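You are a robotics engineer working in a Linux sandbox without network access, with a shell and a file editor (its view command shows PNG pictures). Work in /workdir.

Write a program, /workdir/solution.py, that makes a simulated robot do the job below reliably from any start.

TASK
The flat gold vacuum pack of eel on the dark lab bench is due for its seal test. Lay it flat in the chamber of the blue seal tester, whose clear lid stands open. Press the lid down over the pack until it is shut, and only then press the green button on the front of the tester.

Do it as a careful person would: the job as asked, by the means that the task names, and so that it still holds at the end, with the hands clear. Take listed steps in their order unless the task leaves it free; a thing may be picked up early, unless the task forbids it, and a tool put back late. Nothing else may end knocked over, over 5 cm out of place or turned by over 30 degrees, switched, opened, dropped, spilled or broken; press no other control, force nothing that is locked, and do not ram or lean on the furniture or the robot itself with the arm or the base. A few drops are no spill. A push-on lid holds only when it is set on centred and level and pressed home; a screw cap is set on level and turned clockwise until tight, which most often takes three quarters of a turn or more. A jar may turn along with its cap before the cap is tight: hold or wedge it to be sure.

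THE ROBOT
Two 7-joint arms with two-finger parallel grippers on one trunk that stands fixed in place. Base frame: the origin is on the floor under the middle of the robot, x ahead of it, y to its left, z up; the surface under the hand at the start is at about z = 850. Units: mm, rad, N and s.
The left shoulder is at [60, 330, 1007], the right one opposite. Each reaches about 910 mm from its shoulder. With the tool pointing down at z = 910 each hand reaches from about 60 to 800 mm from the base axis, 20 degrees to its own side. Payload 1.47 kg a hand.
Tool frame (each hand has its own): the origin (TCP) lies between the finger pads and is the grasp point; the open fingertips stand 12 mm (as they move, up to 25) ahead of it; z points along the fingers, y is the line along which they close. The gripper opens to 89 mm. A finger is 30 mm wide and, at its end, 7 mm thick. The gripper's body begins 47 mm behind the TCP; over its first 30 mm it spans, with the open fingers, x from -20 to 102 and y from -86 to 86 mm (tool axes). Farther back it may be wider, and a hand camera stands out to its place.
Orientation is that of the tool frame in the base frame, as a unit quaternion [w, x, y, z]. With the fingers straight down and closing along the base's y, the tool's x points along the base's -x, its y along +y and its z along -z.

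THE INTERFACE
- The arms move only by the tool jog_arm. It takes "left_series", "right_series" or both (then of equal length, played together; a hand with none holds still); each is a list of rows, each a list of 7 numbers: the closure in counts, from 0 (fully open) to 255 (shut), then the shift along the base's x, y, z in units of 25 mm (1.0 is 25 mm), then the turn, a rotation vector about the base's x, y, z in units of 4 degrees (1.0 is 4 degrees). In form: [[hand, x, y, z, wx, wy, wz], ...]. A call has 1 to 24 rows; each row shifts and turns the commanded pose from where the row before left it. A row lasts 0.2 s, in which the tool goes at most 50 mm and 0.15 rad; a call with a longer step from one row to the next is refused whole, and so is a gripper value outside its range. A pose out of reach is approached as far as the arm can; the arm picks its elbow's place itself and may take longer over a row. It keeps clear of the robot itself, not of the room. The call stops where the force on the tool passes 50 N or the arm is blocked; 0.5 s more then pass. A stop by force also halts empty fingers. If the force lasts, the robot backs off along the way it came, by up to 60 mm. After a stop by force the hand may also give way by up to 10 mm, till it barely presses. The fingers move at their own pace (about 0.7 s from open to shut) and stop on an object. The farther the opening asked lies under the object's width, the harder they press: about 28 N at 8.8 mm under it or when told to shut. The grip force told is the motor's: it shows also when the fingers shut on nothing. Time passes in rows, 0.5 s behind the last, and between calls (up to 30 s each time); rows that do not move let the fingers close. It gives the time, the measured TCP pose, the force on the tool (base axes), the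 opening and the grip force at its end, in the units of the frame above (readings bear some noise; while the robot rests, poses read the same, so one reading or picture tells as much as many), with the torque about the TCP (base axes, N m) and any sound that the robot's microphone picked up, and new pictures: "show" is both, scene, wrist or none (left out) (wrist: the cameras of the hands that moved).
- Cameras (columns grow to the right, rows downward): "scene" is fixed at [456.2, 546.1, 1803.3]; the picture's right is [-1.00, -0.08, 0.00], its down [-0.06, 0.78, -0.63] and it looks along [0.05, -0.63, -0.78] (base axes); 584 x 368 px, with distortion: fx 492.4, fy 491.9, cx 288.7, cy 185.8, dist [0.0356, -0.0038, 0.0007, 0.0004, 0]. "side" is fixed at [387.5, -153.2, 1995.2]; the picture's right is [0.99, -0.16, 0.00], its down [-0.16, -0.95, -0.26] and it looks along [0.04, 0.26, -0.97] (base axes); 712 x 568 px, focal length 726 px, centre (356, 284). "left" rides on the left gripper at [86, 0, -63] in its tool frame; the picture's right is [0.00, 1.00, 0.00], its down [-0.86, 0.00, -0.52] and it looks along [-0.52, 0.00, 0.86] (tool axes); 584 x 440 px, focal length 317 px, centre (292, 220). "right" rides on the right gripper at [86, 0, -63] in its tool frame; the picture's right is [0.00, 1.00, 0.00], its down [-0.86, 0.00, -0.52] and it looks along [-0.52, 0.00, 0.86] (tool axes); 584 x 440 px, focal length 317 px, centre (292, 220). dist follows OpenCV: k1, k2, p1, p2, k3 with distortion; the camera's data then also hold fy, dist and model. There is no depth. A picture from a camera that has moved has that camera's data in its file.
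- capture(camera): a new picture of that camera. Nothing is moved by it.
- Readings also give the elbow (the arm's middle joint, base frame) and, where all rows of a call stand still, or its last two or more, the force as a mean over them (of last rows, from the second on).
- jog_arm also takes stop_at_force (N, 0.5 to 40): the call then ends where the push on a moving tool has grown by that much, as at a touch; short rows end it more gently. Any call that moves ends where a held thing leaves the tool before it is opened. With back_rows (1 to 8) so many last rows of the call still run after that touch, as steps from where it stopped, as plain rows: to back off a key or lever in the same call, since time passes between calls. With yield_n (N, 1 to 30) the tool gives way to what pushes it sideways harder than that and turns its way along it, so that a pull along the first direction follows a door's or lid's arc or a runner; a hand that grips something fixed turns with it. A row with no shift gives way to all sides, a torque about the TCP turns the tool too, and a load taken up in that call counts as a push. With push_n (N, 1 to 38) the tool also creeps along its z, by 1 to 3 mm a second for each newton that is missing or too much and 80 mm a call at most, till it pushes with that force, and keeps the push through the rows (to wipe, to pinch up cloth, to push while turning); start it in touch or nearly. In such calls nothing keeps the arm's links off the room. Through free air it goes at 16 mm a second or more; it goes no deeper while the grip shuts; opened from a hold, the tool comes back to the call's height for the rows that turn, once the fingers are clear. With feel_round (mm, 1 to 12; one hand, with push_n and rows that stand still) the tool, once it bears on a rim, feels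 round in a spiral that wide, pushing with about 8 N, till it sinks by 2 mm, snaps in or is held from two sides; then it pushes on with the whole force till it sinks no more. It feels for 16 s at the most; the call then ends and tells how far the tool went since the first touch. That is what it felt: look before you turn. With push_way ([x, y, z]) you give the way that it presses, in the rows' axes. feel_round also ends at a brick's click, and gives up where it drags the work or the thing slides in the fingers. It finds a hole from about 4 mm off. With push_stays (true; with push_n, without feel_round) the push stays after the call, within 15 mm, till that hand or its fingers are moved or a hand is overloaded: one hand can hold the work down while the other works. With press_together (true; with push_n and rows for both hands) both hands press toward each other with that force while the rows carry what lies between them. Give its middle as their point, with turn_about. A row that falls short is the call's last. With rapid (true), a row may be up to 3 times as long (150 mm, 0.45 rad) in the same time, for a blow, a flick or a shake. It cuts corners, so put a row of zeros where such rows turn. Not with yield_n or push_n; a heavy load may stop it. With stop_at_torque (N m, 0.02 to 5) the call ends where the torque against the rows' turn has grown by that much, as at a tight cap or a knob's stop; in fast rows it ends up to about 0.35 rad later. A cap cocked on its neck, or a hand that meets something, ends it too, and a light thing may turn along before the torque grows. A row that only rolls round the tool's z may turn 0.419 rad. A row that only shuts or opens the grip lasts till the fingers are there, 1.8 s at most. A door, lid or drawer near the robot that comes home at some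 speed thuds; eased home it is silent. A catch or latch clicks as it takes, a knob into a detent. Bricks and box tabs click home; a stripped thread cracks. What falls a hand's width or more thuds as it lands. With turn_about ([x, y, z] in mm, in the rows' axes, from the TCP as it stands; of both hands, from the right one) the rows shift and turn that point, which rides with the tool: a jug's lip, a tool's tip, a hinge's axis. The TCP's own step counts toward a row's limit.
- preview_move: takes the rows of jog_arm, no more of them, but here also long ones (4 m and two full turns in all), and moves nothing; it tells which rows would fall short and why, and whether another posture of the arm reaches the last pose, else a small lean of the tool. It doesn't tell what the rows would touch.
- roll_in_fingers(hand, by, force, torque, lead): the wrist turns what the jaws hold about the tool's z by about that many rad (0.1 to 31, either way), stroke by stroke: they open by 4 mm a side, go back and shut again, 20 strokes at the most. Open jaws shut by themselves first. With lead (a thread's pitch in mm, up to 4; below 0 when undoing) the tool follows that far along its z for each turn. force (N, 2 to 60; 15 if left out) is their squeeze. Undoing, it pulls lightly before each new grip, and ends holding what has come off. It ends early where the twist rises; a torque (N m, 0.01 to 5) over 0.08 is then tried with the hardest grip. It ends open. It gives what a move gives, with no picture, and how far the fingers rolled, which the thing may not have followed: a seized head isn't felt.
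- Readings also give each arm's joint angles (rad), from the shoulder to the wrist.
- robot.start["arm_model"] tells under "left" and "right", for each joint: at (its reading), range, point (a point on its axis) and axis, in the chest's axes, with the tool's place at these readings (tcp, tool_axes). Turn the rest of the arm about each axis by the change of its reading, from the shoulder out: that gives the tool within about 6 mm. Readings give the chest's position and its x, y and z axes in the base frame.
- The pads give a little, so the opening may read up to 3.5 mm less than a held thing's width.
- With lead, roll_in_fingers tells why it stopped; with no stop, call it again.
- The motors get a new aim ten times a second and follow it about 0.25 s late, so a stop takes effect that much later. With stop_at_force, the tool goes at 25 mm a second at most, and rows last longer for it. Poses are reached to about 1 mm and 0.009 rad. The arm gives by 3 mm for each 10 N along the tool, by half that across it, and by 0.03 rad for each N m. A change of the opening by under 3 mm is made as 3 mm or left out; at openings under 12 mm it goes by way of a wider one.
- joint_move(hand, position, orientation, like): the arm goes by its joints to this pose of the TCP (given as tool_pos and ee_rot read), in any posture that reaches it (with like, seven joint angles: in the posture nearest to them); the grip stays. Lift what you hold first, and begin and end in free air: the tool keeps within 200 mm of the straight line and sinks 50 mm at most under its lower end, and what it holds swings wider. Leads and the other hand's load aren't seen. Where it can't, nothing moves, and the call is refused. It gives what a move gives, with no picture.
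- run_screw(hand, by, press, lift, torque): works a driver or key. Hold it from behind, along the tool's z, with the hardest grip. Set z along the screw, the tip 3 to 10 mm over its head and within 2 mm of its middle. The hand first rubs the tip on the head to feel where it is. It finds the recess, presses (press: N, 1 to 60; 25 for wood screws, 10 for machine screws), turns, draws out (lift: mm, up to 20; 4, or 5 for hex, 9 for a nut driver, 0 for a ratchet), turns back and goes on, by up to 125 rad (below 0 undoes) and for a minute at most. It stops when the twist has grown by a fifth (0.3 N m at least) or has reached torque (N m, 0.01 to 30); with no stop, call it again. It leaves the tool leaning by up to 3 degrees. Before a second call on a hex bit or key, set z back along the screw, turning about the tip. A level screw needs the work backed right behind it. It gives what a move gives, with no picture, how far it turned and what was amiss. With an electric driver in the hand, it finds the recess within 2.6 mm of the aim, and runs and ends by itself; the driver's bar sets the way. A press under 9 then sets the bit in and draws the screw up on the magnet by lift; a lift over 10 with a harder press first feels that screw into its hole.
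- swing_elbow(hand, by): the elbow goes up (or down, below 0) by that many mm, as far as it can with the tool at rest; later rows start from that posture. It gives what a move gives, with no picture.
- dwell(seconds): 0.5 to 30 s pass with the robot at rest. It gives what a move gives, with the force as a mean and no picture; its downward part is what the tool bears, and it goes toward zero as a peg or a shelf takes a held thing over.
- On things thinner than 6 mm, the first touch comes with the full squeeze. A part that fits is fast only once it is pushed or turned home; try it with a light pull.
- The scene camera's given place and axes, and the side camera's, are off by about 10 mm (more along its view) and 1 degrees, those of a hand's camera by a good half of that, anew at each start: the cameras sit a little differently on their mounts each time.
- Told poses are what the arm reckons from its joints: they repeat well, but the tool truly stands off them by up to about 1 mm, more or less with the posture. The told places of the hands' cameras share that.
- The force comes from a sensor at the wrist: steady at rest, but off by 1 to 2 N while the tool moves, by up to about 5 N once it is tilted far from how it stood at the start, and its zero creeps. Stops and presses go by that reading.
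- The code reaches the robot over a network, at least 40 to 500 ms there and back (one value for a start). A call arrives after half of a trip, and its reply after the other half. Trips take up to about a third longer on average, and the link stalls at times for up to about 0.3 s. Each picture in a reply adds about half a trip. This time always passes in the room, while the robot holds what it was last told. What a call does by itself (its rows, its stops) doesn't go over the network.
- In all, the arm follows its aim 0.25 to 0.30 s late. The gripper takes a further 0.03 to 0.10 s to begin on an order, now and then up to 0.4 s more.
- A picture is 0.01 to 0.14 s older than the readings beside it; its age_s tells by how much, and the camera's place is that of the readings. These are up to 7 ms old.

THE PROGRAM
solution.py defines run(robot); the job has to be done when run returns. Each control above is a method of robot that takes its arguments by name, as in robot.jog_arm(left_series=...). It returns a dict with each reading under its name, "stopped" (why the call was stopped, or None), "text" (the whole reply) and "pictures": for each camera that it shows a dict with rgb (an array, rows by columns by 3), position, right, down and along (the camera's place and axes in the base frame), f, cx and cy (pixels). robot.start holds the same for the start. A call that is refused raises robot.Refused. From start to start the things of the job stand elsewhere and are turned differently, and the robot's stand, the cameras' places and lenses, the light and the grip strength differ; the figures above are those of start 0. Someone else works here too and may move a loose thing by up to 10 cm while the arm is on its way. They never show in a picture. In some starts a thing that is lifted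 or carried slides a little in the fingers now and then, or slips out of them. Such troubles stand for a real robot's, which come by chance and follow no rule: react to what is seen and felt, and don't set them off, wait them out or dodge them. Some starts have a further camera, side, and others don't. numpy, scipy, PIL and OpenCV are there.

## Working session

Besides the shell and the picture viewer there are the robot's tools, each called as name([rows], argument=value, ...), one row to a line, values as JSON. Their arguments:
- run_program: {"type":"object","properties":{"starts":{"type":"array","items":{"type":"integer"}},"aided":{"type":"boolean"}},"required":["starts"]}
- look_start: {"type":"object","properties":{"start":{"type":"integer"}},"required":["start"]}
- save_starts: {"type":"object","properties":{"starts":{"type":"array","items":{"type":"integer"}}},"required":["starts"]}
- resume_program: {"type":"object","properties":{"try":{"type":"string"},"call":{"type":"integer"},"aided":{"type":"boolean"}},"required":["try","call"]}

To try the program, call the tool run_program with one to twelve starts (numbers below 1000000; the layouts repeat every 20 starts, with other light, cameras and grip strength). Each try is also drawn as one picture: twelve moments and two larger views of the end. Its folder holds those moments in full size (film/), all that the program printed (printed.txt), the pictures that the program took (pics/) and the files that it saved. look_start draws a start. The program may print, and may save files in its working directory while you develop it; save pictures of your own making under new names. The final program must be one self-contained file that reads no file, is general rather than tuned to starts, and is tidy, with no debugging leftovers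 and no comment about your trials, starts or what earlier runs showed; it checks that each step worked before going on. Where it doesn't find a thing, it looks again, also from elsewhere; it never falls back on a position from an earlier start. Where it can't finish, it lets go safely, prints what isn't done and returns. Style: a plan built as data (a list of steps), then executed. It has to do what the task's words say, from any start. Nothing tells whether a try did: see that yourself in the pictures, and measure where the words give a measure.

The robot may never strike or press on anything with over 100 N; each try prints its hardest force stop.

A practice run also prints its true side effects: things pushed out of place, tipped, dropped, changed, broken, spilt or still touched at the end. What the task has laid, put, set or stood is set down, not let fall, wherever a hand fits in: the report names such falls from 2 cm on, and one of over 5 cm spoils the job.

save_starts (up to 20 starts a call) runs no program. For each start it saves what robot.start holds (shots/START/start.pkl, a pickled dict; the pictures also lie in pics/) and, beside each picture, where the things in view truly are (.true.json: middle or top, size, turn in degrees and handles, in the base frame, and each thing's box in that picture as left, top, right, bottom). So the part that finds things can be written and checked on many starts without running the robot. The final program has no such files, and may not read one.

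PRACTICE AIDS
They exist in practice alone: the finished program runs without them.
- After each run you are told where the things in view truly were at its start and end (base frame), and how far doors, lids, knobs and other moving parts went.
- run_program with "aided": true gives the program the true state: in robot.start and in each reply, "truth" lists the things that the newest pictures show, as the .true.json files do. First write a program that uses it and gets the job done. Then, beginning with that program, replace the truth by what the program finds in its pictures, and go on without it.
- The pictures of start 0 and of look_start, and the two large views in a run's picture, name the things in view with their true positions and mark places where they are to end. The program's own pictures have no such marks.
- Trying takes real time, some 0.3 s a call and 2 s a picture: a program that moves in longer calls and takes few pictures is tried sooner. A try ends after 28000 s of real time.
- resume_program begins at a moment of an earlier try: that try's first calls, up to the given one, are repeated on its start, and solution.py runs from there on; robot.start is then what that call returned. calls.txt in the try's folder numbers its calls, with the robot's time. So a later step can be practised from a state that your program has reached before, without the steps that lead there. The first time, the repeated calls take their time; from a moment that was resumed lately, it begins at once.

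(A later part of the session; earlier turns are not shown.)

```bash
cd /workdir && sed -n 420,900p main.py
```

```text
        chest = np.array(robot.start["chest axes"], float).T
        self.robot, self.hand, self.reply = robot, hand, robot.start
        self.shoulder = chest @ model["point"][1] + robot.start["chest position"]
        self.side = np.sign(self.shoulder[1])
        self.parking = self.shoulder + [140, 20 * self.side, 250]
        self.roll_sense = np.sign(model["axis"][0][2])
        self.gap = OPEN
        self.p, self.R = self.measured()
        self.mount, self.mount_fit = np.zeros(6), 0.0

    def read(self, name):
        return np.array(self.reply[f"{self.hand}_{name}"], float)

    def measured(self):
        return self.read("tool_pos"), Rotation.from_quat(np.roll(self.read("ee_rot"), -1)).as_matrix()

    def holds(self, width, slack):
        return abs(self.read("finger_gap") - width) < slack and self.read("gripper_force") > 6

    def view(self, picture):
        """The picture as a View; with open fingers it also serves to calibrate the camera."""
        if self.mount_fit < 0.95 and self.read("finger_gap") > OPEN - 1:
            mount, fit = fit_mount(picture, *self.measured())
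            if fit > max(self.mount_fit, 0.4):
                self.mount, self.mount_fit = mount, fit
        return View(picture, self.mount)

    def look(self):
        return self.view(self.robot.capture(camera=self.hand)["pictures"][self.hand])

    def bearing(self, p):
        return np.arctan2(p[1] - self.shoulder[1], p[0] - self.shoulder[0])

    def winding(self, p, R):
        return wrap(heading_and_swing(R)[0] - self.bearing(p))

    def stretch(self, p, R):
        """The distance from shoulder to wrist that this pose needs."""
        offset = p - WRIST_BACK * R[:, 2] - self.shoulder
        along = offset @ R[:, 2]
        return np.hypot(along, np.linalg.norm(offset - along * R[:, 2]) - WRIST_ASIDE)

    def leaned(self, p, R):
        """R, with the fingers leaned outward as little as brings p within reach."""
        axis = np.cross(-UP, turn_z(self.bearing(p))[:, 0])
        options = [spin(axis * lean) @ R for lean in np.arange(0, 0.6, 0.02)]
        return next((option for option in options if self.stretch(p, option) < WRIST_REACH), options[-1])

    def follow(self, poses, **options):
        """Run through the poses, a row each; tell whether the last one was reached unstopped."""
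        for first in range(0, len(poses), 24):
            rows = []
            for p, R in poses[first:first + 24]:
                turn = Rotation.from_matrix(R @ self.R.T).as_rotvec(degrees=True)
                rows.append([float(v) for v in (255 * (1 - self.gap / OPEN), *(p - self.p) / 25, *turn / 4)])
                self.p, self.R = p, R
            self.reply = self.robot.jog_arm(**{f"{self.hand}_series": rows}, **options)
            if self.reply["stopped"] or np.linalg.norm(self.read("tool_pos") - self.p) > 20:
                self.p, self.R = self.measured()
                return False
        return True

    def route(self, p, R, step, turn):
        """A straight way to the pose, turning the way round that keeps the wrist within its range."""
        (start, swing_from), (end, swing_to) = heading_and_swing(self.R), heading_and_swing(R)
        wound = self.bearing(self.p) - self.roll_sense * self.read("joint angles")[6]
        start = wound + wrap(start - wound)
        change = wrap(end - start)
        if abs(change) > 0.1:
            change = self.bearing(p) + self.winding(p, R) - start
        angle = abs(change) + np.linalg.norm(swing_to - swing_from)
        count = int(max(np.linalg.norm(p - self.p) / step, angle / turn)) + 1
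        return [(self.p + (p - self.p) * k, tool(start + change * k, swing_from + (swing_to - swing_from) * k))
                for k in np.arange(1, count + 1) / count]

    def move(self, p, R=None, step=40.0, turn=0.14):
        if not self.follow(self.route(p, self.R if R is None else R, step, turn)):
            raise Failed(f"the {self.hand} arm did not get through ({self.reply['stopped'] or 'out of reach'})")

    def feel(self, p, force, step=3.0, R=None):
        """Creep toward p; tell whether something pushed back with this force on the way."""
        return not self.follow(self.route(p, self.R if R is None else R, step, 0.05), stop_at_force=force)

    def grip(self, gap):
        self.gap = gap
        self.follow([(self.p, self.R)] * 2)

    def rise(self, z=TRAVEL_Z, step=40.0):
        if self.p[2] < z - 5:
            p = at_z(self.p, z)
            self.move(p, self.leaned(p, self.R), step)

    def travel(self, p, R):
        """Go up clear of the chamber's rim and over to p, leaning where the reach needs it."""
        self.rise()
        self.move(p, self.leaned(p, R))

    def parked(self):
        return np.linalg.norm(self.parking - self.p) < 5

    def park(self):
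        """Draw back high by the shoulder, into a posture that leaves each joint room both ways."""
        if self.parked():
            return
        p, R = self.parking, tool(self.side * np.pi / 2)
        self.rise(RIM_Z + 130)
        self.follow(self.route(p, R, 40.0, 0.14))
        with suppress(self.robot.Refused):
            self.reply = self.robot.joint_move(hand=self.hand, position=p.tolist(), like=PARKED_JOINTS,
                                               orientation=np.roll(Rotation.from_matrix(R).as_quat(), 1).tolist())
            self.p, self.R = self.measured()


# ---------------------------------------------------------------- choosing how to take the pack

Hold = namedtuple("Hold", "arm station twist height")  # along the pack, heading against it, TCP over its base

PINCH_HEIGHT = FLANGE_THICKNESS + fingertip_reach(OPEN)
PRESS_HEIGHT = PACK_THICKNESS + fingertip_reach(SLIDE_GAP)


def hold_pose(hold, spot, z):
    """The hand's pose for this hold on a pack that lies at the spot, on a surface at height z."""
    return to_base(spot, [hold.station, 0, hold.height], z), tool(spot[2] + hold.twist)


def usable(hold, spot, z, tester, margin):
    p, R = hold_pose(hold, spot, z)
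    return (abs(hold.arm.winding(p, R)) < WRIST_WIND - margin / 100
            and hold.arm.stretch(p + 50 * UP, R) < WRIST_REACH + 10 - 2 * margin
            and hand_clearance(tester, p, R) > margin)


def pinch_for(arm, spot, z, tester, margin):
    """A pinch across the eel that the arm reaches with room to spare, camera over the head if it can."""
    holds = [Hold(arm, station, twist, PINCH_HEIGHT) for station, twist in product(GRIP_STATIONS, (np.pi, 0.0))]
    return next((hold for hold in holds if usable(hold, spot, z, tester, margin)), None)


def slide_for(arms, picker, spot, z, tester):
    """A fingertip press on the eel, and the shortest slide after which the picker can pinch it."""
    twists = [side * np.pi / 2 + skew for skew in (0, 0.25, -0.25, 0.5, -0.5) for side in (1, -1)]
    holds = [Hold(arm, station, twist, PRESS_HEIGHT) for arm, station, twist in product(arms, PRESS_STATIONS, twists)]
    holds = [hold for hold in holds if usable(hold, spot, z, tester, 7)]
    nearest = min(to_local(tester, at_z(spot, 0))[0], FRONT_X - FREE_STRIP)
    room = min(pack_clearance(tester, spot, z), 6.0) - 0.5
    ways = np.radians(np.arange(0, 360, 20)) if holds else []
    for distance, turn, way in product(np.arange(15, 300, 15), (0, 0.3, -0.3), ways):
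        shift = np.array([distance * np.cos(way), distance * np.sin(way), turn])
        path = [spot + shift * k for k in np.linspace(1, 0, 6, endpoint=False)]
        if (to_local(tester, at_z(path[0], 0))[0] < nearest
                or any(pack_clearance(tester, on, z) < room for on in path)
                or not pinch_for(picker, path[0], z, tester, 12)):
            continue
        for hold in holds:
            if all(usable(hold, on, z, tester, 5) for on in path):
                return hold, shift
    raise Failed("there is no way to get a hold on the pack where it lies")


# ---------------------------------------------------------------- the job

class Job:
    def __init__(self, robot):
        self.robot = robot
        self.arms = [Arm(robot, "left"), Arm(robot, "right")]
        self.hand_views = [arm.view(robot.start["pictures"][arm.hand]) for arm in self.arms]
        self.room_cameras = [name for name in robot.start["pictures"] if name not in ("left", "right")]
        self.room_views = [View(robot.start["pictures"][name]) for name in self.room_cameras]
        self.tester = self.pack = self.hold = None

    @property
    def arm(self):
        """The arm nearer to the tester; it does all but slide a far pack closer."""
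        return self.arms[0]

    def fresh_views(self):
        """New pictures: from the room's cameras, then from a hand at several places over the bench."""
        for name in self.room_cameras:
            yield View(self.robot.capture(camera=name)["pictures"][name])
        for x, y, heading in ((400, 200, -2.7), (400, 0, -2.7), (360, -170, -2.7), (470, 330, -1.6), (470, 0, -1.6)):
            side = self.arm.side
            self.arm.travel(np.array([x, y * side, RIM_Z + 140]), tool(heading * side))
            yield self.arm.look()

    # -- finding things

    def find_tester(self):
        rough = see_tester(self.hand_views, 25)
        if rough is None:
            rough = see_tester(self.hand_views + self.room_views, 35)
        if rough is not None:
            self.arms.sort(key=lambda arm: np.linalg.norm(arm.shoulder[:2] - rough[:2]))
        for arm in self.arms:
            arm.park()
        views = self.fresh_views()
        while True:
            if rough is not None:
                self.arm.travel(to_base(rough, [FRONT_X - 40, 5, RIM_Z + 70]), tool(rough[2] - 2.85 * self.arm.side))
                self.hand_views.append(self.arm.look())
                self.tester = see_tester(self.hand_views[-1:], 10)
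                if self.tester is not None:
                    return
            view = next(views, None)
            if view is None:
                self.hand_views = []
                raise Failed("the tester is nowhere to be seen")
            rough = see_tester([view], 35)

    def find_pack(self):
        """Take the best of the pictures not yet used, or else look about."""
        hand_views, room_views = self.hand_views, self.room_views
        self.hand_views, self.room_views = [], []
        for views in (hand_views, room_views):
            self.pack = max((see_pack(view, self.tester) for view in views), key=lambda s: s.score, default=None)
            if self.pack and self.pack.score > 0.55:
                return
        for view in self.fresh_views():
            self.pack = see_pack(view, self.tester)
            if self.pack.score > 0.5:
                return
        raise Failed("the pack is nowhere to be seen")

    def survey_pack(self):
        """Look straight down on the pack, following it if it is not where it was thought to be."""
        arm = self.arm
        arm.gap = OPEN
        for _ in range(4):
            before = self.pack.spot
            heading = arm.bearing(before)
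            arm.travel(to_base(np.append(before[:2], heading), [-75, 0, self.pack.z + 290]), pitched(heading, 0.5))
            self.pack = see_pack(arm.look(), self.tester)
            if self.pack.score < 0.2:
                break
            if self.pack.score > 0.45 and np.linalg.norm(self.pack.spot[:2] - before[:2]) < 50:
                return
        raise Failed("the pack is not where it was")

    def close_in(self, hold):
        """Go to just over the hold and look; tell whether the pack still lies there."""
        arm, pack = hold.arm, self.pack
        p, R = hold_pose(hold, pack.spot, pack.z)
        arm.gap = OPEN
        arm.travel(at_z(p, max(TRAVEL_Z, p[2] + 100)), R)
        arm.move(p + 50 * UP, R)
        now = track_pack(arm.look(), pack.spot, pack.z)
        if now.flat:
            self.pack = now
        return now.flat and usable(hold, now.spot, now.z, self.tester, 3)

    # -- moving the pack

    def get_over_pack(self):
        """End just over the pack, ready to pinch; slide it out first if it lies too tight or too far."""
        for _ in range(6):
            self.survey_pack()
            self.hold = pinch_for(self.arm, self.pack.spot, self.pack.z, self.tester, 7)
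            if self.hold is None:
                self.slide_pack()
            elif self.close_in(self.hold):
                return
        raise Failed("the pack does not stay where the hand can take it")

    def slide_pack(self):
        hold, shift = slide_for(self.arms, self.arm, self.pack.spot, self.pack.z, self.tester)
        arm = hold.arm
        if arm is not self.arm:
            self.arm.park()
        if self.close_in(hold):
            pack = self.pack
            p, R = hold_pose(hold, pack.spot, pack.z)
            arm.gap = SLIDE_GAP
            arm.move(p + 15 * UP, R, step=10)
            if arm.feel(p - 8 * UP, 3):
                arm.move(arm.p - 3 * UP)
                pressing = hold._replace(height=arm.p[2] - pack.z)
                arm.move(*hold_pose(pressing, pack.spot + shift, pack.z), step=8, turn=0.05)
                self.pack = pack._replace(spot=pack.spot + shift)
            arm.move(arm.p + 20 * UP)
        if arm is not self.arm:
            arm.park()

    def pick_pack(self):
        arm, pack = self.arm, self.pack
        p, R = hold_pose(self.hold, pack.spot, pack.z)
        arm.move(p + 22 * UP, R, step=15)
        if not arm.feel(p - 8 * UP, 3.5) or abs(arm.p[2] - p[2]) > 4:
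            raise Failed("the fingertips did not land on the pack's flange")
        arm.move(arm.p + (fingertip_reach(EEL_GRIP_WIDTH) - fingertip_reach(OPEN) - 0.5) * UP)
        arm.grip(EEL_GRIP_WIDTH - 14)
        self.check_grip("the fingers did not close on the eel")
        self.hold = self.hold._replace(height=arm.read("tool_pos")[2] - pack.z)
        arm.move(arm.p + 12 * UP, step=4)
        self.check_grip("the pack slipped out as it was lifted")

    def check_grip(self, complaint):
        if not self.arm.holds(EEL_GRIP_WIDTH, 7):
            raise Failed(complaint)

    def carry(self, over, R):
        """Carry the pack to above this point, all of it higher than the chamber's rim."""
        arm, hold = self.arm, self.hold
        edge = (PACK_EDGE - [hold.station, 0, hold.height]) @ tool(hold.twist)
        p = at_z(over, RIM_Z + 22 + hold.height)
        p[2] = RIM_Z + 22 - (edge @ arm.leaned(p + 20 * UP, R).T)[:, 2].min()
        arm.move(p, arm.leaned(p, R), step=25, turn=0.11)
        self.check_grip("the pack slipped out on the way")

    def laying_pose(self):
        """The pose that lays the pack along the middle of the chamber with the least turning and stretching."""
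        arm, options = self.arm, []
        for yaw, nearer in product((np.pi / 2, -np.pi / 2), np.arange(4, 21, 4)):
            spot = np.append(to_base(self.tester, [-nearer, 0, 0])[:2], self.tester[2] + yaw)
            p, R = hold_pose(self.hold, spot, FLOOR_Z)
            turning = abs(arm.winding(p, R) - arm.winding(arm.p, arm.R))
            too_far = max(arm.stretch(p, R) - WRIST_REACH + 5, 0)
            options.append((turning + nearer / 8 + too_far / 10, p, R))
        return min(options, key=lambda option: option[0])[1:]

    def bring_pack(self):
        """Lift the pack clear of the tester's front and take it in over the front wall."""
        arm, pack = self.arm, self.pack
        if pack.z == FLOOR_Z:
            return
        shifts = [np.array([length * np.cos(way), length * np.sin(way), 0])
                  for length, way in product((0, 10, 20, 30, 45), np.radians(np.arange(0, 360, 30)))]
        edge = to_base(pack.spot, PACK_EDGE, BUTTON[2])
        away = max(shifts, key=lambda s: min(clearance(self.tester, edge + s), 14) - np.linalg.norm(s) / 100)
        if away.any():
            arm.move(arm.p + away, step=10)
        self.carry(arm.p, arm.R)
        p, R = self.laying_pose()
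        self.carry(to_base(self.tester, [FRONT_X - 90, to_local(self.tester, p)[1], 0]), R)
        self.carry(p, R)

    def check_hold(self):
        """Look at the pack in the fingers, and take account of how it has slid there."""
        arm, hold = self.arm, self.hold
        view = arm.look().carried(*arm.measured(), *hold_pose(hold, np.zeros(3), 0))
        held = track_pack(view, np.zeros(3), 0)
        if held.flat:
            self.hold = hold._replace(station=hold.station - held.spot[0], twist=hold.twist - held.spot[2])

    def lay_pack(self):
        arm = self.arm
        self.check_hold()
        p, R = self.laying_pose()
        over = at_z(p, arm.p[2])
        arm.move(over, arm.leaned(over, R), step=10, turn=0.05)
        low = at_z(p, min(p[2] + 22, arm.p[2]))
        touched = arm.feel(low, 5, step=5, R=arm.leaned(low, R)) or arm.feel(p - 6 * UP, 5, R=R)
        self.check_grip("the pack slipped out over the chamber")
        if not touched or arm.p[2] > p[2] + 14:
            raise Failed("the pack did not come down on the chamber's floor")
        arm.grip(OPEN)
        arm.move(arm.p + 25 * UP, arm.leaned(arm.p + 25 * UP, R), step=10)

    def check_pack(self):
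        self.pack = self.pack._replace(spot=self.tester, z=FLOOR_Z)
        self.survey_pack()
        edge = to_local(self.tester, to_base(self.pack.spot, PACK_EDGE))[:, :2]
        if not self.pack.flat or (np.abs(edge) > CHAMBER_HALF + 4).any():
            raise Failed("the pack does not lie flat in the chamber")

    # -- the lid and the button

    def handle_pose(self, angle):
        """The pose with the handle's bar between the fingertips: level at the open lid, down at the shut one."""
        bar = to_base(self.tester, HINGE + spin([0, angle, 0]) @ HANDLE + [0, 12 * self.arm.side, 0])
        R = turn_z(self.tester[2]) @ tool(-self.arm.side * np.pi / 2, [0, -angle / LID_OPEN * np.pi / 2, 0])
        return bar - HANDLE_DEPTH * R[:, 2], R

    def take_handle(self):
        arm = self.arm
        p, R = self.handle_pose(LID_OPEN)
        arm.gap = HANDLE_GAP
        arm.travel(to_base(self.tester, [FRONT_X, 40 * arm.side, RIM_Z + 200]), tool(heading_and_swing(R)[0]))
        arm.move(p - 120 * R[:, 2], R)
        arm.move(p - 40 * R[:, 2])
        if arm.feel(p, 8, step=5):
            raise Failed("the fingers met the lid beside its handle")
        arm.grip(2.0)
        if not arm.holds(HANDLE_THICKNESS, 4):
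            raise Failed("the fingers did not close on the handle")

    def lower_lid(self):
        """Take the handle round the hinge, giving way to whatever force lies across its arc."""
        arm, give = self.arm, np.zeros(3)
        for angles in np.array_split(np.linspace(LID_OPEN, 0.06, 33)[1:], 8):
            poses = [self.handle_pose(angle) for angle in angles]
            if not arm.follow([(p + give, R) for p, R in poses]) or arm.read("gripper_force") < 6:
                raise Failed("the lid did not follow the hand")
            across = arm.read("contact_force") @ arm.R * [1, 1, 0]
            give += arm.R @ (across - np.clip(across, -5, 5)) * 0.2
        arm.feel(arm.p - 28 * UP, 8, step=2)
        arm.grip(HANDLE_GAP)
        arm.move(arm.p + 60 * UP, step=15)

    def press_lid(self):
        """Press on the lid's front edge; the height of a light touch afterwards tells whether it is shut."""
        arm = self.arm
        shut = to_base(self.tester, [-108, 12 * arm.side, LID_TOP_Z + fingertip_reach(0)])

        def lid_gap():
            arm.move(shut + 20 * UP)
            return arm.p[2] - shut[2] if arm.feel(shut - 8 * UP, 3, step=2) else -np.inf

        arm.gap = 0.0
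        arm.travel(shut + 40 * UP, self.handle_pose(0)[1])
        if lid_gap() < -4:
            raise Failed("the lid is not down")
        for force in (15, 35):
            arm.feel(shut - 18 * UP, force, step=1.5)
            if abs(lid_gap()) < 3:
                arm.move(shut + 40 * UP)
                return
        raise Failed("the lid does not stay shut")

    def press_button(self):
        arm, tester = self.arm, self.tester
        R = pitched(tester[2], np.pi / 3)
        ahead = turn_z(tester[2])[:, 0]
        tip = R @ [14, 0, fingertip_reach(0)]
        watch = to_base(tester, [FRONT_X - 100, -100, BUTTON[2] + 60])
        arm.gap = 0.0
        arm.travel(to_base(tester, [FRONT_X - 80, -100, RIM_Z + 90]), tool(tester[2]))
        arm.move(watch, R)
        view = arm.look()
        before = read_display(view, tester)
        expected = to_base(tester, BUTTON)
        seen = min(green_buttons(view), key=lambda place: np.linalg.norm(place - expected), default=None)
        if seen is None or np.linalg.norm(seen - expected) > 20:
            raise Failed("the green button is not where it belongs")
        face = to_base(tester, BUTTON_FACE + [0, to_local(tester, seen)[1] - BUTTON[1], 0]) - tip
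        arm.move(face - 20 * ahead, step=20)
        clicked = False
        for force in (8, 20, 35):
            arm.feel(face + 25 * ahead, force, step=2)
            clicked = "click" in str(arm.reply.get("heard"))
            if clicked:
                break
        arm.move(face - 25 * ahead, step=15)
        arm.move(watch, step=20)
        after = read_display(arm.look(), tester)
        changed = cv2.matchTemplate(before, after[4:-4, 4:-4], cv2.TM_CCOEFF_NORMED).max() < 0.85
        if not (clicked or changed):
            raise Failed("the tester did not answer the button")

    def clear_hands(self):
        self.arm.gap = OPEN
        self.arm.park()

    # -- when a step fails

    def set_pack_down(self):
        """Put a pack that is still in the fingers down on the bench."""
        arm = self.arm
        if not arm.holds(EEL_GRIP_WIDTH, 7):
            return
        if arm.p[2] > FLOOR_Z:
            self.carry(arm.p, tool(heading_and_swing(arm.R)[0]))
            p, R = self.laying_pose()
            self.carry(to_base(self.tester, [FRONT_X - 110, to_local(self.tester, p)[1], 0]), R)
        arm.feel(at_z(arm.p, BENCH_Z + 10), 5, step=5)

    def let_go(self):
        """Set down what is held, loosen the fingers, back out along them and park."""
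        with suppress(Failed, self.robot.Refused):
            self.set_pack_down()
        for arm in self.arms:
            with suppress(Failed, self.robot.Refused):
                if not arm.parked():
                    arm.grip(min(OPEN, arm.read("finger_gap") + 16))
                    arm.follow(arm.route(arm.p - 50 * arm.R[:, 2], arm.R, 15.0, 0.1))
                    arm.gap = OPEN
                    arm.park()


Step = namedtuple("Step", "name action retry_from")

PLAN = [
```

```bash
cd /workdir && sed -n 900,1400p main.py; cat dev.py; cat summ.py; cat dbg.py; ls runs
```

```text
PLAN = [
    Step("find the tester", Job.find_tester, "find the tester"),
    Step("find the pack", Job.find_pack, "find the pack"),
    Step("get over the pack", Job.get_over_pack, "find the pack"),
    Step("pick the pack up", Job.pick_pack, "find the pack"),
    Step("bring the pack over the chamber", Job.bring_pack, "find the pack"),
    Step("lay the pack in the chamber", Job.lay_pack, "find the pack"),
    Step("check that the pack lies flat", Job.check_pack, "find the pack"),
    Step("take the lid's handle", Job.take_handle, "take the lid's handle"),
    Step("lower the lid", Job.lower_lid, "press the lid shut"),
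    Step("press the lid shut", Job.press_lid, "take the lid's handle"),
    Step("press the green button", Job.press_button, "press the green button"),
    Step("clear the hands", Job.clear_hands, "clear the hands"),
]
MOST_FAILURES = 5


def run(robot):
    job, names = Job(robot), [step.name for step in PLAN]
    failures, index = Counter(), 0
    while index < len(PLAN):
        step = PLAN[index]
        try:
            step.action(job)
            print(f"done: {step.name}")
            index += 1
        except (Failed, robot.Refused) as trouble:
            print(f"could not {step.name}: {trouble}")
            failures[step.name] += 1
            job.let_go()
            index = names.index(step.retry_from)
            if failures[step.name] >= MOST_FAILURES:
                print("NOT DONE: " + "; ".join(names[index:]))
                return
import sys; sys.path.insert(0,'/workdir')
import numpy as np, importlib, main, time
importlib.reload(main)
np.set_printoptions(precision=1,suppress=True,linewidth=200)
TR={}
import builtins
def print(*a):
    with open('log.txt','a') as f: builtins.print(*a,file=f)
def both(*a):
    print(*a)
    if not str(a[0]).startswith('done'): builtins.print(*a)
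main.print=both
class Spy:
    def __init__(s,r): s.r=r; s.start=r.start; s.Refused=r.Refused; s.note(r.start); s.n=0
    def note(s,o):
        for t in o.get('truth',[]): TR[t['name']]=t
    def __getattr__(s,n):
        f=getattr(s.r,n)
        def g(**k):
            o=f(**k); s.note(o); s.n+=1
            if n=='jog_arm':
                h='left' if 'left_series' in k else 'right'
                print('  #%d %s n%d%s t%.0f'%(s.n,h[0],len(k[h+'_series']),' f%g'%k['stop_at_force'] if 'stop_at_force' in k else '',o['time']),np.array(o[h+'_tool_pos']),'F',np.array(o[h+'_contact_force']),'g',o[h+'_finger_gap'],o[h+'_gripper_force'],'q',np.array(o[h+'_joint angles']),'e',np.round(o[h+'_elbow']).astype(int),o.get('heard') or '',('TOUCH' if 'as much as was asked' in o['stopped'] else 'STOP '+o['stopped']) if o['stopped'] else '')
            elif n!='capture':
                h=k.get('hand','left'); print('  #%d %s %s t%.0f'%(s.n,n,h[0],o['time']),np.array(o[h+'_tool_pos']),'q',np.array(o[h+'_joint angles']),'e',np.round(o[h+'_elbow']).astype(int),o['stopped'] or '')
            return o
        return g
def wrapf(name,show):
    f=getattr(main,name)
    def g(*a,**k):
        t=time.process_time(); o=f(*a,**k); print('  >',name,show(o),'cpu%.1f'%(time.process_time()-t)); return o
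    setattr(main,name,g)
def sp(o):
    e=TR.get('vacuum-packed eel'); d=''
    if o.z==0: return 'IN HAND %s %.1f flat %s'%(o.spot[:2],np.degrees(o.spot[2]),o.flat)+(' true %s yaw %s tilt %s'%(e['centre'],e['yaw'],e['tilt']) if e else '')
    if e: d='err %s'%np.r_[o.spot[:2]-e['centre'][:2],(np.degrees(o.spot[2])-e['yaw']+180)%360-180]+' true %s tilt %s'%(e['centre'],e['tilt'])
    return '%s %.0f z%.0f score %.2f flat %.2f %s'%(o.spot[:2],np.degrees(o.spot[2]),o.z,o.score,o.flat,d)
wrapf('track_pack',sp)
wrapf('fit_sides',lambda o:round(float(o[1]),2))
wrapf('see_tester',lambda o:None if o is None else (o[:2],round(float(np.degrees(o[2])),2)))
wrapf('fit_mount',lambda o:(o[0][:3],np.degrees(o[0][3:]),round(float(o[1]),2)))
wrapf('slide_for',lambda o:(o[0].arm.hand,o[0].station,o[0].twist,o[1]))
_follow=main.Arm.follow
def follow(self,poses,**k):
    ok=_follow(self,poses,**k)
    p,R=self.measured(); e=np.degrees(main.Rotation.from_matrix(R@poses[-1][1].T).magnitude())
    if ok and e>1.2: print('     ! rot err %.1f deg'%e)
    return ok
main.Arm.follow=follow
def run(robot): main.run(Spy(robot))
import sys,re,glob,numpy as np,cv2
ims=[]
for d in sorted(sum((glob.glob(a) for a in sys.argv[1:]),[]),key=lambda d:(d.split('_')[0],int(d.split('start')[1]))):
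    try: L=open(glob.glob(d+'/**/log.txt',recursive=True)[0]).read().splitlines()
    except Exception: L=[]
    print('==',d)
    sec='';q=[];F={}
    steps=[]
    for l in L:
        m=re.search(r' l n.* q \[(.*?)\]',l)
        if m: q.append([float(v) for v in m.group(1).split()])
        m=re.search(r'F \[(.*?)\]',l)
        if m: steps.append(np.linalg.norm([float(v) for v in m.group(1).split()]))
        if l.startswith('done'): F[l[6:]]=max(steps+[0]); steps=[]
        if 'see_tester' in l: ts=l
        if re.search('could not|NOT DONE|STOP|thud|rot err|IN HAND|slide_for',l): print('  ',l[:170])
        elif 'track_pack' in l:
            print('   tp',re.sub(r'\s+',' ',l.split('track_pack')[1].split('true')[0]))
    if q:
        q=np.array(q); print('  ',ts.strip(),'qmax',np.abs(q).max(0),'lidF %.1f'%F.get('lower the lid',0))
    p=sorted(glob.glob(d+'/pics/*left.png'))[-1]
    im=cv2.imread(p)[60:260]; im=cv2.resize(im,None,fx=.6,fy=.6); cv2.putText(im,d[5:],(3,14),0,.5,(255,0,255),1); ims.append(im)
while len(ims)%4: ims.append(ims[0]*0)
cv2.imwrite('v/t.png',np.vstack([np.hstack(ims[i:i+4]) for i in range(0,len(ims),4)]))
import json,numpy as np,cv2,main
from main import *
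np.set_printoptions(precision=2,suppress=True,linewidth=200)
def pic(path):
    j=json.load(open(path.replace('.png','.json')))
    j['rgb']=cv2.imread(path)[...,::-1].copy()
    for k in ('position','right','down','along'): j[k]=np.array(j[k],float)
    return j
def top(view,spot,z,half=(190,80),s=3):
    ss,tt=np.meshgrid(np.arange(-half[0],half[0],1/s),np.arange(half[1],-half[1],-1/s))
    P=to_base(spot,np.stack([ss,tt,0*ss],-1),z)
    px=view.project(P).astype(np.float32)
    im=cv2.remap(view.rgb,px[...,0],px[...,1],cv2.INTER_LINEAR)[...,::-1].copy()
    for k in range(-150,151,50):
        x=int((k+half[0])*s); cv2.line(im,(x,0),(x,25),(0,255,0),1); cv2.putText(im,str(k),(x,38),0,0.4,(0,255,0))
    return im
002_start4
004_start4
005_start4
006_start5
007_start3
008_start3
009_start0
010_start0
011_start0
012_start1
012_start2
012_start3
012_start4
012_start5
012_start6
012_start7
013_start0
013_start10
013_start6
014_start10
014_start11
014_start2
014_start3
014_start5
014_start6
014_start8
014_start9
```

run_program(starts=[12,13,14,15,16,17,18,19,0,1,4,7], aided=true)

```text
start 12: the program ran to its end; ended at 144 s after 65 calls; force stops 0; side effects: none; picture: runs/015_start12/film.png
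truly, at the start (base frame, mm): vacuum-packed eel middle [380.0, -106.0, 858.0], turned -113.0 degrees; seal tester chamber top [640.0, 150.0, 972.0], turned -90.0 degrees; seal tester lid middle [769.0, 150.0, 1165.0], turned to 96.0 degrees (shut 0.0, open 96.0); seal tester test button middle [482.0, 10.0, 925.0], slid to -0.0 (shut 0.0, open 4.0); seal tester power switch middle [479.0, 300.0, 915.0], turned to 90.0 degrees (shut 0.0, open 90.0)
truly, at the end (base frame, mm): vacuum-packed eel middle [635.0, 148.0, 980.0], turned -90.0 degrees; seal tester chamber top [640.0, 150.0, 972.0], turned -90.0 degrees; seal tester lid middle [640.0, 150.0, 1031.0], turned to -0.0 degrees (shut 0.0, open 96.0); seal tester test button middle [482.0, 10.0, 925.0], slid to -0.0 (shut 0.0, open 4.0); seal tester power switch middle [479.0, 300.0, 915.0], turned to 90.0 degrees (shut 0.0, open 90.0)
truly, parts that move: seal tester lid turns from 0 (shut) to 96 (open) degrees: 96 at the start, -0 to 96 on the way, -0 at the end; seal tester test button slides from 0 (shut) to 4 (open) mm: -0 at the start, -0 to 3.2 on the way, -0 at the end; seal tester power switch turns from 0 (shut) to 90 (open) degrees: 90 at the start, 90 to 90 on the way, 90 at the end; north lab bench sixth unit top drawer slides from 0 (shut) to 432 (open) mm: 0 at the start, 0 to 0 on the way, 0 at the end; north lab bench fifth unit top drawer slides from 0 (shut) to 432 (open) mm: 0 at the start, 0 to 0 on the way, 0 at the end

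start 13: the program ran to its end; ended at 131 s after 65 calls; force stops 0; side effects: none; picture: runs/015_start13/film.png
truly, at the start (base frame, mm): vacuum-packed eel middle [388.0, -132.0, 858.0], turned -95.0 degrees; seal tester chamber top [640.0, 100.0, 972.0], turned -90.0 degrees; seal tester lid middle [769.0, 100.0, 1165.0], turned to 96.0 degrees (shut 0.0, open 96.0); seal tester test button middle [482.0, -40.0, 925.0], slid to -0.0 (shut 0.0, open 4.0); seal tester power switch middle [479.0, 250.0, 915.0], turned to 90.0 degrees (shut 0.0, open 90.0)
truly, at the end (base frame, mm): vacuum-packed eel middle [636.0, 99.0, 980.0], turned -90.0 degrees; seal tester chamber top [640.0, 100.0, 972.0], turned -90.0 degrees; seal tester lid middle [640.0, 100.0, 1031.0], turned to -0.0 degrees (shut 0.0, open 96.0); seal tester test button middle [482.0, -40.0, 925.0], slid to -0.0 (shut 0.0, open 4.0)
truly, parts that move: seal tester lid turns from 0 (shut) to 96 (open) degrees: 96 at the start, -0 to 96 on the way, -0 at the end; seal tester test button slides from 0 (shut) to 4 (open) mm: -0 at the start, -0 to 3.2 on the way, -0 at the end; seal tester power switch turns from 0 (shut) to 90 (open) degrees: 90 at the start, 90 to 90 on the way, 90 at the end; north lab bench sixth unit top drawer slides from 0 (shut) to 432 (open) mm: 0 at the start, 0 to 0 on the way, 0 at the end; north lab bench fifth unit top drawer slides from 0 (shut) to 432 (open) mm: 0 at the start, 0 to 0 on the way, 0 at the end

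start 14: the program ran to its end; ended at 173 s after 88 calls; force stops 0; side effects: none; picture: runs/015_start14/film.png
truly, at the start (base frame, mm): vacuum-packed eel middle [375.0, -87.0, 858.0], turned -77.0 degrees; seal tester chamber top [590.0, 50.0, 972.0], turned -90.0 degrees; seal tester lid middle [719.0, 50.0, 1165.0], turned to 96.0 degrees (shut 0.0, open 96.0); seal tester test button middle [432.0, -90.0, 925.0], slid to -0.0 (shut 0.0, open 4.0); seal tester power switch middle [429.0, 200.0, 915.0], turned to 90.0 degrees (shut 0.0, open 90.0); swab reader read button middle [512.0, 540.0, 920.0], slid to -0.0 (shut 0.0, open 4.0)
truly, at the end (base frame, mm): vacuum-packed eel middle [587.0, 47.0, 980.0], turned -91.0 degrees; seal tester chamber top [590.0, 50.0, 972.0], turned -90.0 degrees; seal tester lid middle [590.0, 50.0, 1031.0], turned to -0.0 degrees (shut 0.0, open 96.0); seal tester test button middle [432.0, -90.0, 925.0], slid to -0.0 (shut 0.0, open 4.0); seal tester power switch middle [429.0, 200.0, 915.0], turned to 90.0 degrees (shut 0.0, open 90.0)
truly, parts that move: seal tester lid turns from 0 (shut) to 96 (open) degrees: 96 at the start, -0 to 96 on the way, -0 at the end; seal tester test button slides from 0 (shut) to 4 (open) mm: -0 at the start, -0 to 3.5 on the way, -0 at the end; seal tester power switch turns from 0 (shut) to 90 (open) degrees: 90 at the start, 90 to 90 on the way, 90 at the end; swab reader read button slides from 0 (shut) to 4 (open) mm: -0 at the start, -0 to -0 on the way, -0 at the end; north lab bench sixth unit top drawer slides from 0 (shut) to 432 (open) mm: 0 at the start, 0 to 0 on the way, 0 at the end; north lab bench fifth unit top drawer slides from 0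 (shut) to 432 (open) mm: 0 at the start, 0 to 0 on the way, 0 at the end

start 15: the program ran to its end; ended at 146 s after 66 calls; force stops 0; side effects: none; picture: runs/015_start15/film.png
truly, at the start (base frame, mm): vacuum-packed eel middle [396.0, -229.0, 858.0], turned 46.0 degrees; seal tester chamber top [640.0, 100.0, 972.0], turned -90.0 degrees; seal tester lid middle [769.0, 100.0, 1165.0], turned to 96.0 degrees (shut 0.0, open 96.0); seal tester test button middle [482.0, -40.0, 925.0], slid to -0.0 (shut 0.0, open 4.0); seal tester power switch middle [479.0, 250.0, 915.0], turned to 90.0 degrees (shut 0.0, open 90.0)
truly, at the end (base frame, mm): vacuum-packed eel middle [634.0, 98.0, 980.0], turned 90.0 degrees; seal tester chamber top [640.0, 100.0, 972.0], turned -90.0 degrees; seal tester lid middle [640.0, 100.0, 1031.0], turned to -0.0 degrees (shut 0.0, open 96.0); seal tester test button middle [482.0, -40.0, 925.0], slid to -0.0 (shut 0.0, open 4.0)
truly, parts that move: seal tester lid turns from 0 (shut) to 96 (open) degrees: 96 at the start, -0 to 96 on the way, -0 at the end; seal tester test button slides from 0 (shut) to 4 (open) mm: -0 at the start, -0 to 2.8 on the way, -0 at the end; seal tester power switch turns from 0 (shut) to 90 (open) degrees: 90 at the start, 90 to 90 on the way, 90 at the end; north lab bench sixth unit top drawer slides from 0 (shut) to 432 (open) mm: 0 at the start, 0 to 0 on the way, 0 at the end

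start 16: the program ran to its end; ended at 131 s after 64 calls; force stops 0; side effects: none; picture: runs/015_start16/film.png
truly, at the start (base frame, mm): vacuum-packed eel middle [354.0, -162.0, 858.0], turned 180.0 degrees; seal tester chamber top [590.0, 150.0, 972.0], turned -90.0 degrees; seal tester lid middle [719.0, 150.0, 1165.0], turned to 96.0 degrees (shut 0.0, open 96.0); seal tester test button middle [432.0, 10.0, 925.0], slid to -0.0 (shut 0.0, open 4.0); seal tester power switch middle [429.0, 300.0, 915.0], turned to 90.0 degrees (shut 0.0, open 90.0)
truly, at the end (base frame, mm): vacuum-packed eel middle [587.0, 148.0, 980.0], turned -90.0 degrees; seal tester chamber top [590.0, 150.0, 972.0], turned -90.0 degrees; seal tester lid middle [590.0, 150.0, 1031.0], turned to -0.0 degrees (shut 0.0, open 96.0); seal tester test button middle [432.0, 10.0, 925.0], slid to -0.0 (shut 0.0, open 4.0); seal tester power switch middle [429.0, 300.0, 915.0], turned to 90.0 degrees (shut 0.0, open 90.0)
truly, parts that move: seal tester lid turns from 0 (shut) to 96 (open) degrees: 96 at the start, -0 to 96 on the way, -0 at the end; seal tester test button slides from 0 (shut) to 4 (open) mm: -0 at the start, -0 to 3 on the way, -0 at the end; seal tester power switch turns from 0 (shut) to 90 (open) degrees: 90 at the start, 90 to 90 on the way, 90 at the end; north lab bench sixth unit top drawer slides from 0 (shut) to 432 (open) mm: 0 at the start, 0 to 0 on the way, 0 at the end; north lab bench fifth unit top drawer slides from 0 (shut) to 432 (open) mm: 0 at the start, 0 to 0 on the way, 0 at the end

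start 17: the program ran to its end; ended at 206 s after 92 calls; force stops 0; side effects: none; picture: runs/015_start17/film.png
truly, at the start (base frame, mm): vacuum-packed eel middle [403.0, -212.0, 858.0], turned -12.0 degrees; seal tester chamber top [590.0, 100.0, 972.0], turned -90.0 degrees; seal tester lid middle [719.0, 100.0, 1165.0], turned to 96.0 degrees (shut 0.0, open 96.0); seal tester test button middle [432.0, -40.0, 925.0], slid to -0.0 (shut 0.0, open 4.0); seal tester power switch middle [429.0, 250.0, 915.0], turned to 90.0 degrees (shut 0.0, open 90.0); swab reader read button middle [512.0, 590.0, 920.0], slid to -0.0 (shut 0.0, open 4.0)
truly, at the end (base frame, mm): vacuum-packed eel middle [586.0, 97.0, 980.0], turned 90.0 degrees; seal tester chamber top [590.0, 100.0, 972.0], turned -90.0 degrees; seal tester lid middle [590.0, 100.0, 1031.0], turned to -0.0 degrees (shut 0.0, open 96.0); seal tester test button middle [432.0, -40.0, 925.0], slid to -0.0 (shut 0.0, open 4.0); seal tester power switch middle [429.0, 250.0, 915.0], turned to 90.0 degrees (shut 0.0, open 90.0)
truly, parts that move: seal tester lid turns from 0 (shut) to 96 (open) degrees: 96 at the start, -0 to 96 on the way, -0 at the end; seal tester test button slides from 0 (shut) to 4 (open) mm: -0 at the start, -0 to 3.4 on the way, -0 at the end; seal tester power switch turns from 0 (shut) to 90 (open) degrees: 90 at the start, 90 to 90 on the way, 90 at the end; swab reader read button slides from 0 (shut) to 4 (open) mm: -0 at the start, -0 to -0 on the way, -0 at the end; north lab bench sixth unit top drawer slides from 0 (shut) to 432 (open) mm: 0 at the start, 0 to 0 on the way, 0 at the end; north lab bench fifth unit top drawer slides from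 0 (shut) to 432 (open) mm: 0 at the start, 0 to 0 on the way, 0 at the end
could not bring the pack over the chamber: the left arm did not get through (stopped in row 5 (left hand): the held thing left the tool; the commanded pose is now the measured one)

start 18: the program ran to its end; ended at 147 s after 76 calls; force stops 0; side effects: none; picture: runs/015_start18/film.png
truly, at the start (base frame, mm): vacuum-packed eel middle [335.0, -78.0, 858.0], turned -120.0 degrees; seal tester chamber top [590.0, 50.0, 972.0], turned -90.0 degrees; seal tester lid middle [719.0, 50.0, 1165.0], turned to 96.0 degrees (shut 0.0, open 96.0); seal tester test button middle [432.0, -90.0, 925.0], slid to -0.0 (shut 0.0, open 4.0); seal tester power switch middle [429.0, 200.0, 915.0], turned to 90.0 degrees (shut 0.0, open 90.0); swab reader read button middle [512.0, 540.0, 920.0], slid to -0.0 (shut 0.0, open 4.0)
truly, at the end (base frame, mm): vacuum-packed eel middle [586.0, 47.0, 980.0], turned -90.0 degrees; seal tester chamber top [590.0, 50.0, 972.0], turned -90.0 degrees; seal tester lid middle [590.0, 50.0, 1031.0], turned to -0.0 degrees (shut 0.0, open 96.0); seal tester test button middle [432.0, -90.0, 925.0], slid to -0.0 (shut 0.0, open 4.0); seal tester power switch middle [429.0, 200.0, 915.0], turned to 90.0 degrees (shut 0.0, open 90.0)
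truly, parts that move: seal tester lid turns from 0 (shut) to 96 (open) degrees: 96 at the start, -0 to 96 on the way, -0 at the end; seal tester test button slides from 0 (shut) to 4 (open) mm: -0 at the start, -0 to 2.6 on the way, -0 at the end; seal tester power switch turns from 0 (shut) to 90 (open) degrees: 90 at the start, 90 to 90 on the way, 90 at the end; swab reader read button slides from 0 (shut) to 4 (open) mm: -0 at the start, -0 to -0 on the way, -0 at the end; north lab bench sixth unit top drawer slides from 0 (shut) to 432 (open) mm: 0 at the start, 0 to 0 on the way, 0 at the end; north lab bench fifth unit top drawer slides from 0 (shut) to 432 (open) mm: 0 at the start, 0 to 0 on the way, 0 at the end

start 19: the program ran to its end; ended at 179 s after 87 calls; force stops 0; side effects: none; picture: runs/015_start19/film.png
truly, at the start (base frame, mm): vacuum-packed eel middle [394.0, 175.0, 858.0], turned -85.0 degrees; seal tester chamber top [640.0, 100.0, 972.0], turned -90.0 degrees; seal tester lid middle [769.0, 100.0, 1165.0], turned to 96.0 degrees (shut 0.0, open 96.0); seal tester test button middle [482.0, -40.0, 925.0], slid to -0.0 (shut 0.0, open 4.0); seal tester power switch middle [479.0, 250.0, 915.0], turned to 90.0 degrees (shut 0.0, open 90.0)
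truly, at the end (base frame, mm): vacuum-packed eel middle [634.0, 101.0, 980.0], turned -91.0 degrees; seal tester chamber top [640.0, 100.0, 972.0], turned -90.0 degrees; seal tester lid middle [640.0, 100.0, 1031.0], turned to -0.0 degrees (shut 0.0, open 96.0); seal tester test button middle [482.0, -40.0, 925.0], slid to -0.0 (shut 0.0, open 4.0)
truly, parts that move: seal tester lid turns from 0 (shut) to 96 (open) degrees: 96 at the start, -0 to 96 on the way, -0 at the end; seal tester test button slides from 0 (shut) to 4 (open) mm: -0 at the start, -0 to 3.1 on the way, -0 at the end; seal tester power switch turns from 0 (shut) to 90 (open) degrees: 90 at the start, 90 to 90 on the way, 90 at the end; north lab bench fifth unit top drawer slides from 0 (shut) to 432 (open) mm: 0 at the start, 0 to 0 on the way, 0 at the end; swab reader read button slides from 0 (shut) to 4 (open) mm: -0 at the start, -0 to -0 on the way, -0 at the end; north lab bench fifth unit second drawer slides from 0 (shut) to 432 (open) mm: 0 at the start, 0 to 0 on the way, 0 at the end; north lab bench sixth unit top drawer slides from 0 (shut) to 432 (open) mm: 0 at the start, 0 to 0 on the way, 0 at the end

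start 0: the program ran to its end; ended at 155 s after 82 calls; force stops 0; side effects: none; picture: runs/015_start0/film.png
truly, at the start (base frame, mm): vacuum-packed eel middle [330.0, -48.0, 858.0], turned 63.0 degrees; seal tester chamber top [590.0, 150.0, 972.0], turned -90.0 degrees; seal tester lid middle [719.0, 150.0, 1165.0], turned to 96.0 degrees (shut 0.0, open 96.0); seal tester test button middle [432.0, 10.0, 925.0], slid to -0.0 (shut 0.0, open 4.0); seal tester power switch middle [429.0, 300.0, 915.0], turned to 90.0 degrees (shut 0.0, open 90.0)
truly, at the end (base frame, mm): vacuum-packed eel middle [586.0, 149.0, 980.0], turned 90.0 degrees; seal tester chamber top [590.0, 150.0, 972.0], turned -90.0 degrees; seal tester lid middle [590.0, 150.0, 1031.0], turned to -0.0 degrees (shut 0.0, open 96.0); seal tester test button middle [432.0, 10.0, 925.0], slid to -0.0 (shut 0.0, open 4.0); seal tester power switch middle [429.0, 300.0, 915.0], turned to 90.0 degrees (shut 0.0, open 90.0)
truly, parts that move: seal tester lid turns from 0 (shut) to 96 (open) degrees: 96 at the start, -0 to 96 on the way, -0 at the end; seal tester test button slides from 0 (shut) to 4 (open) mm: -0 at the start, -0 to 3.6 on the way, -0 at the end; seal tester power switch turns from 0 (shut) to 90 (open) degrees: 90 at the start, 90 to 90 on the way, 90 at the end; north lab bench sixth unit top drawer slides from 0 (shut) to 432 (open) mm: 0 at the start, 0 to 0 on the way, 0 at the end; north lab bench fifth unit top drawer slides from 0 (shut) to 432 (open) mm: 0 at the start, 0 to 0 on the way, 0 at the end
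could not bring the pack over the chamber: the left arm did not get through (stopped in row 3 (left hand): the held thing left the tool; the commanded pose is now the measured one)

start 1: the program ran to its end; ended at 263 s after 135 calls; force stops 0; side effects: none; picture: runs/015_start1/film.png
truly, at the start (base frame, mm): vacuum-packed eel middle [304.0, -166.0, 858.0], turned -85.0 degrees; seal tester chamber top [590.0, 50.0, 972.0], turned -90.0 degrees; seal tester lid middle [719.0, 50.0, 1165.0], turned to 96.0 degrees (shut 0.0, open 96.0); seal tester test button middle [432.0, -90.0, 925.0], slid to -0.0 (shut 0.0, open 4.0); seal tester power switch middle [429.0, 200.0, 915.0], turned to 90.0 degrees (shut 0.0, open 90.0); swab reader read button middle [512.0, 540.0, 920.0], slid to -0.0 (shut 0.0, open 4.0)
truly, at the end (base frame, mm): vacuum-packed eel middle [586.0, 51.0, 980.0], turned -91.0 degrees; seal tester chamber top [590.0, 50.0, 972.0], turned -90.0 degrees; seal tester lid middle [590.0, 50.0, 1031.0], turned to -0.0 degrees (shut 0.0, open 96.0); seal tester test button middle [432.0, -90.0, 925.0], slid to -0.0 (shut 0.0, open 4.0); seal tester power switch middle [429.0, 200.0, 915.0], turned to 90.0 degrees (shut 0.0, open 90.0)
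truly, parts that move: seal tester lid turns from 0 (shut) to 96 (open) degrees: 96 at the start, -0 to 96 on the way, -0 at the end; seal tester test button slides from 0 (shut) to 4 (open) mm: -0 at the start, -0 to 3.7 on the way, -0 at the end; seal tester power switch turns from 0 (shut) to 90 (open) degrees: 90 at the start, 90 to 90 on the way, 90 at the end; swab reader read button slides from 0 (shut) to 4 (open) mm: -0 at the start, -0 to -0 on the way, -0 at the end; north lab bench sixth unit top drawer slides from 0 (shut) to 432 (open) mm: 0 at the start, 0 to 0 on the way, 0 at the end; north lab bench fifth unit top drawer slides from 0 (shut) to 432 (open) mm: 0 at the start, 0 to 0 on the way, 0 at the end
could not pick the pack up: the fingertips did not land on the pack's flange
could not bring the pack over the chamber: the left arm did not get through (stopped in row 9 (left hand): the held thing left the tool; the commanded pose is now the measured one)
could not bring the pack over the chamber: the left arm did not get through (stopped in row 5 (left hand): the held thing left the tool; the commanded pose is now the measured one)

start 4: the program ran to its end; ended at 124 s after 64 calls; force stops 0; side effects: none; picture: runs/015_start4/film.png
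truly, at the start (base frame, mm): vacuum-packed eel middle [465.0, -165.0, 858.0], turned 1.0 degrees; seal tester chamber top [640.0, 150.0, 972.0], turned -90.0 degrees; seal tester lid middle [769.0, 150.0, 1165.0], turned to 96.0 degrees (shut 0.0, open 96.0); seal tester test button middle [482.0, 10.0, 925.0], slid to -0.0 (shut 0.0, open 4.0); seal tester power switch middle [479.0, 300.0, 915.0], turned to 90.0 degrees (shut 0.0, open 90.0)
truly, at the end (base frame, mm): vacuum-packed eel middle [636.0, 149.0, 980.0], turned 90.0 degrees; seal tester chamber top [640.0, 150.0, 972.0], turned -90.0 degrees; seal tester lid middle [640.0, 150.0, 1031.0], turned to -0.0 degrees (shut 0.0, open 96.0); seal tester test button middle [482.0, 10.0, 925.0], slid to -0.0 (shut 0.0, open 4.0); seal tester power switch middle [479.0, 300.0, 915.0], turned to 90.0 degrees (shut 0.0, open 90.0)
truly, parts that move: seal tester lid turns from 0 (shut) to 96 (open) degrees: 96 at the start, -0 to 96 on the way, -0 at the end; seal tester test button slides from 0 (shut) to 4 (open) mm: -0 at the start, -0 to 3.6 on the way, -0 at the end; seal tester power switch turns from 0 (shut) to 90 (open) degrees: 90 at the start, 90 to 90 on the way, 90 at the end; north lab bench sixth unit top drawer slides from 0 (shut) to 432 (open) mm: 0 at the start, 0 to 0 on the way, 0 at the end; north lab bench fifth unit top drawer slides from 0 (shut) to 432 (open) mm: 0 at the start, 0 to 0 on the way, 0 at the end

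start 7: the program ran to its end; ended at 132 s after 64 calls; force stops 0; side effects: none; picture: runs/015_start7/film.png
truly, at the start (base frame, mm): vacuum-packed eel middle [426.0, -165.0, 858.0], turned 119.0 degrees; seal tester chamber top [640.0, 150.0, 972.0], turned -90.0 degrees; seal tester lid middle [769.0, 150.0, 1165.0], turned to 96.0 degrees (shut 0.0, open 96.0); seal tester test button middle [482.0, 10.0, 925.0], slid to -0.0 (shut 0.0, open 4.0); seal tester power switch middle [479.0, 300.0, 915.0], turned to 90.0 degrees (shut 0.0, open 90.0)
truly, at the end (base frame, mm): vacuum-packed eel middle [637.0, 148.0, 980.0], turned 90.0 degrees; seal tester chamber top [640.0, 150.0, 972.0], turned -90.0 degrees; seal tester lid middle [640.0, 150.0, 1031.0], turned to -0.0 degrees (shut 0.0, open 96.0); seal tester test button middle [482.0, 10.0, 925.0], slid to -0.0 (shut 0.0, open 4.0); seal tester power switch middle [479.0, 300.0, 915.0], turned to 90.0 degrees (shut 0.0, open 90.0)
truly, parts that move: seal tester lid turns from 0 (shut) to 96 (open) degrees: 96 at the start, -0 to 96 on the way, -0 at the end; seal tester test button slides from 0 (shut) to 4 (open) mm: -0 at the start, -0 to 3.4 on the way, -0 at the end; seal tester power switch turns from 0 (shut) to 90 (open) degrees: 90 at the start, 90 to 90 on the way, 90 at the end; north lab bench sixth unit top drawer slides from 0 (shut) to 432 (open) mm: 0 at the start, 0 to 0 on the way, 0 at the end
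```

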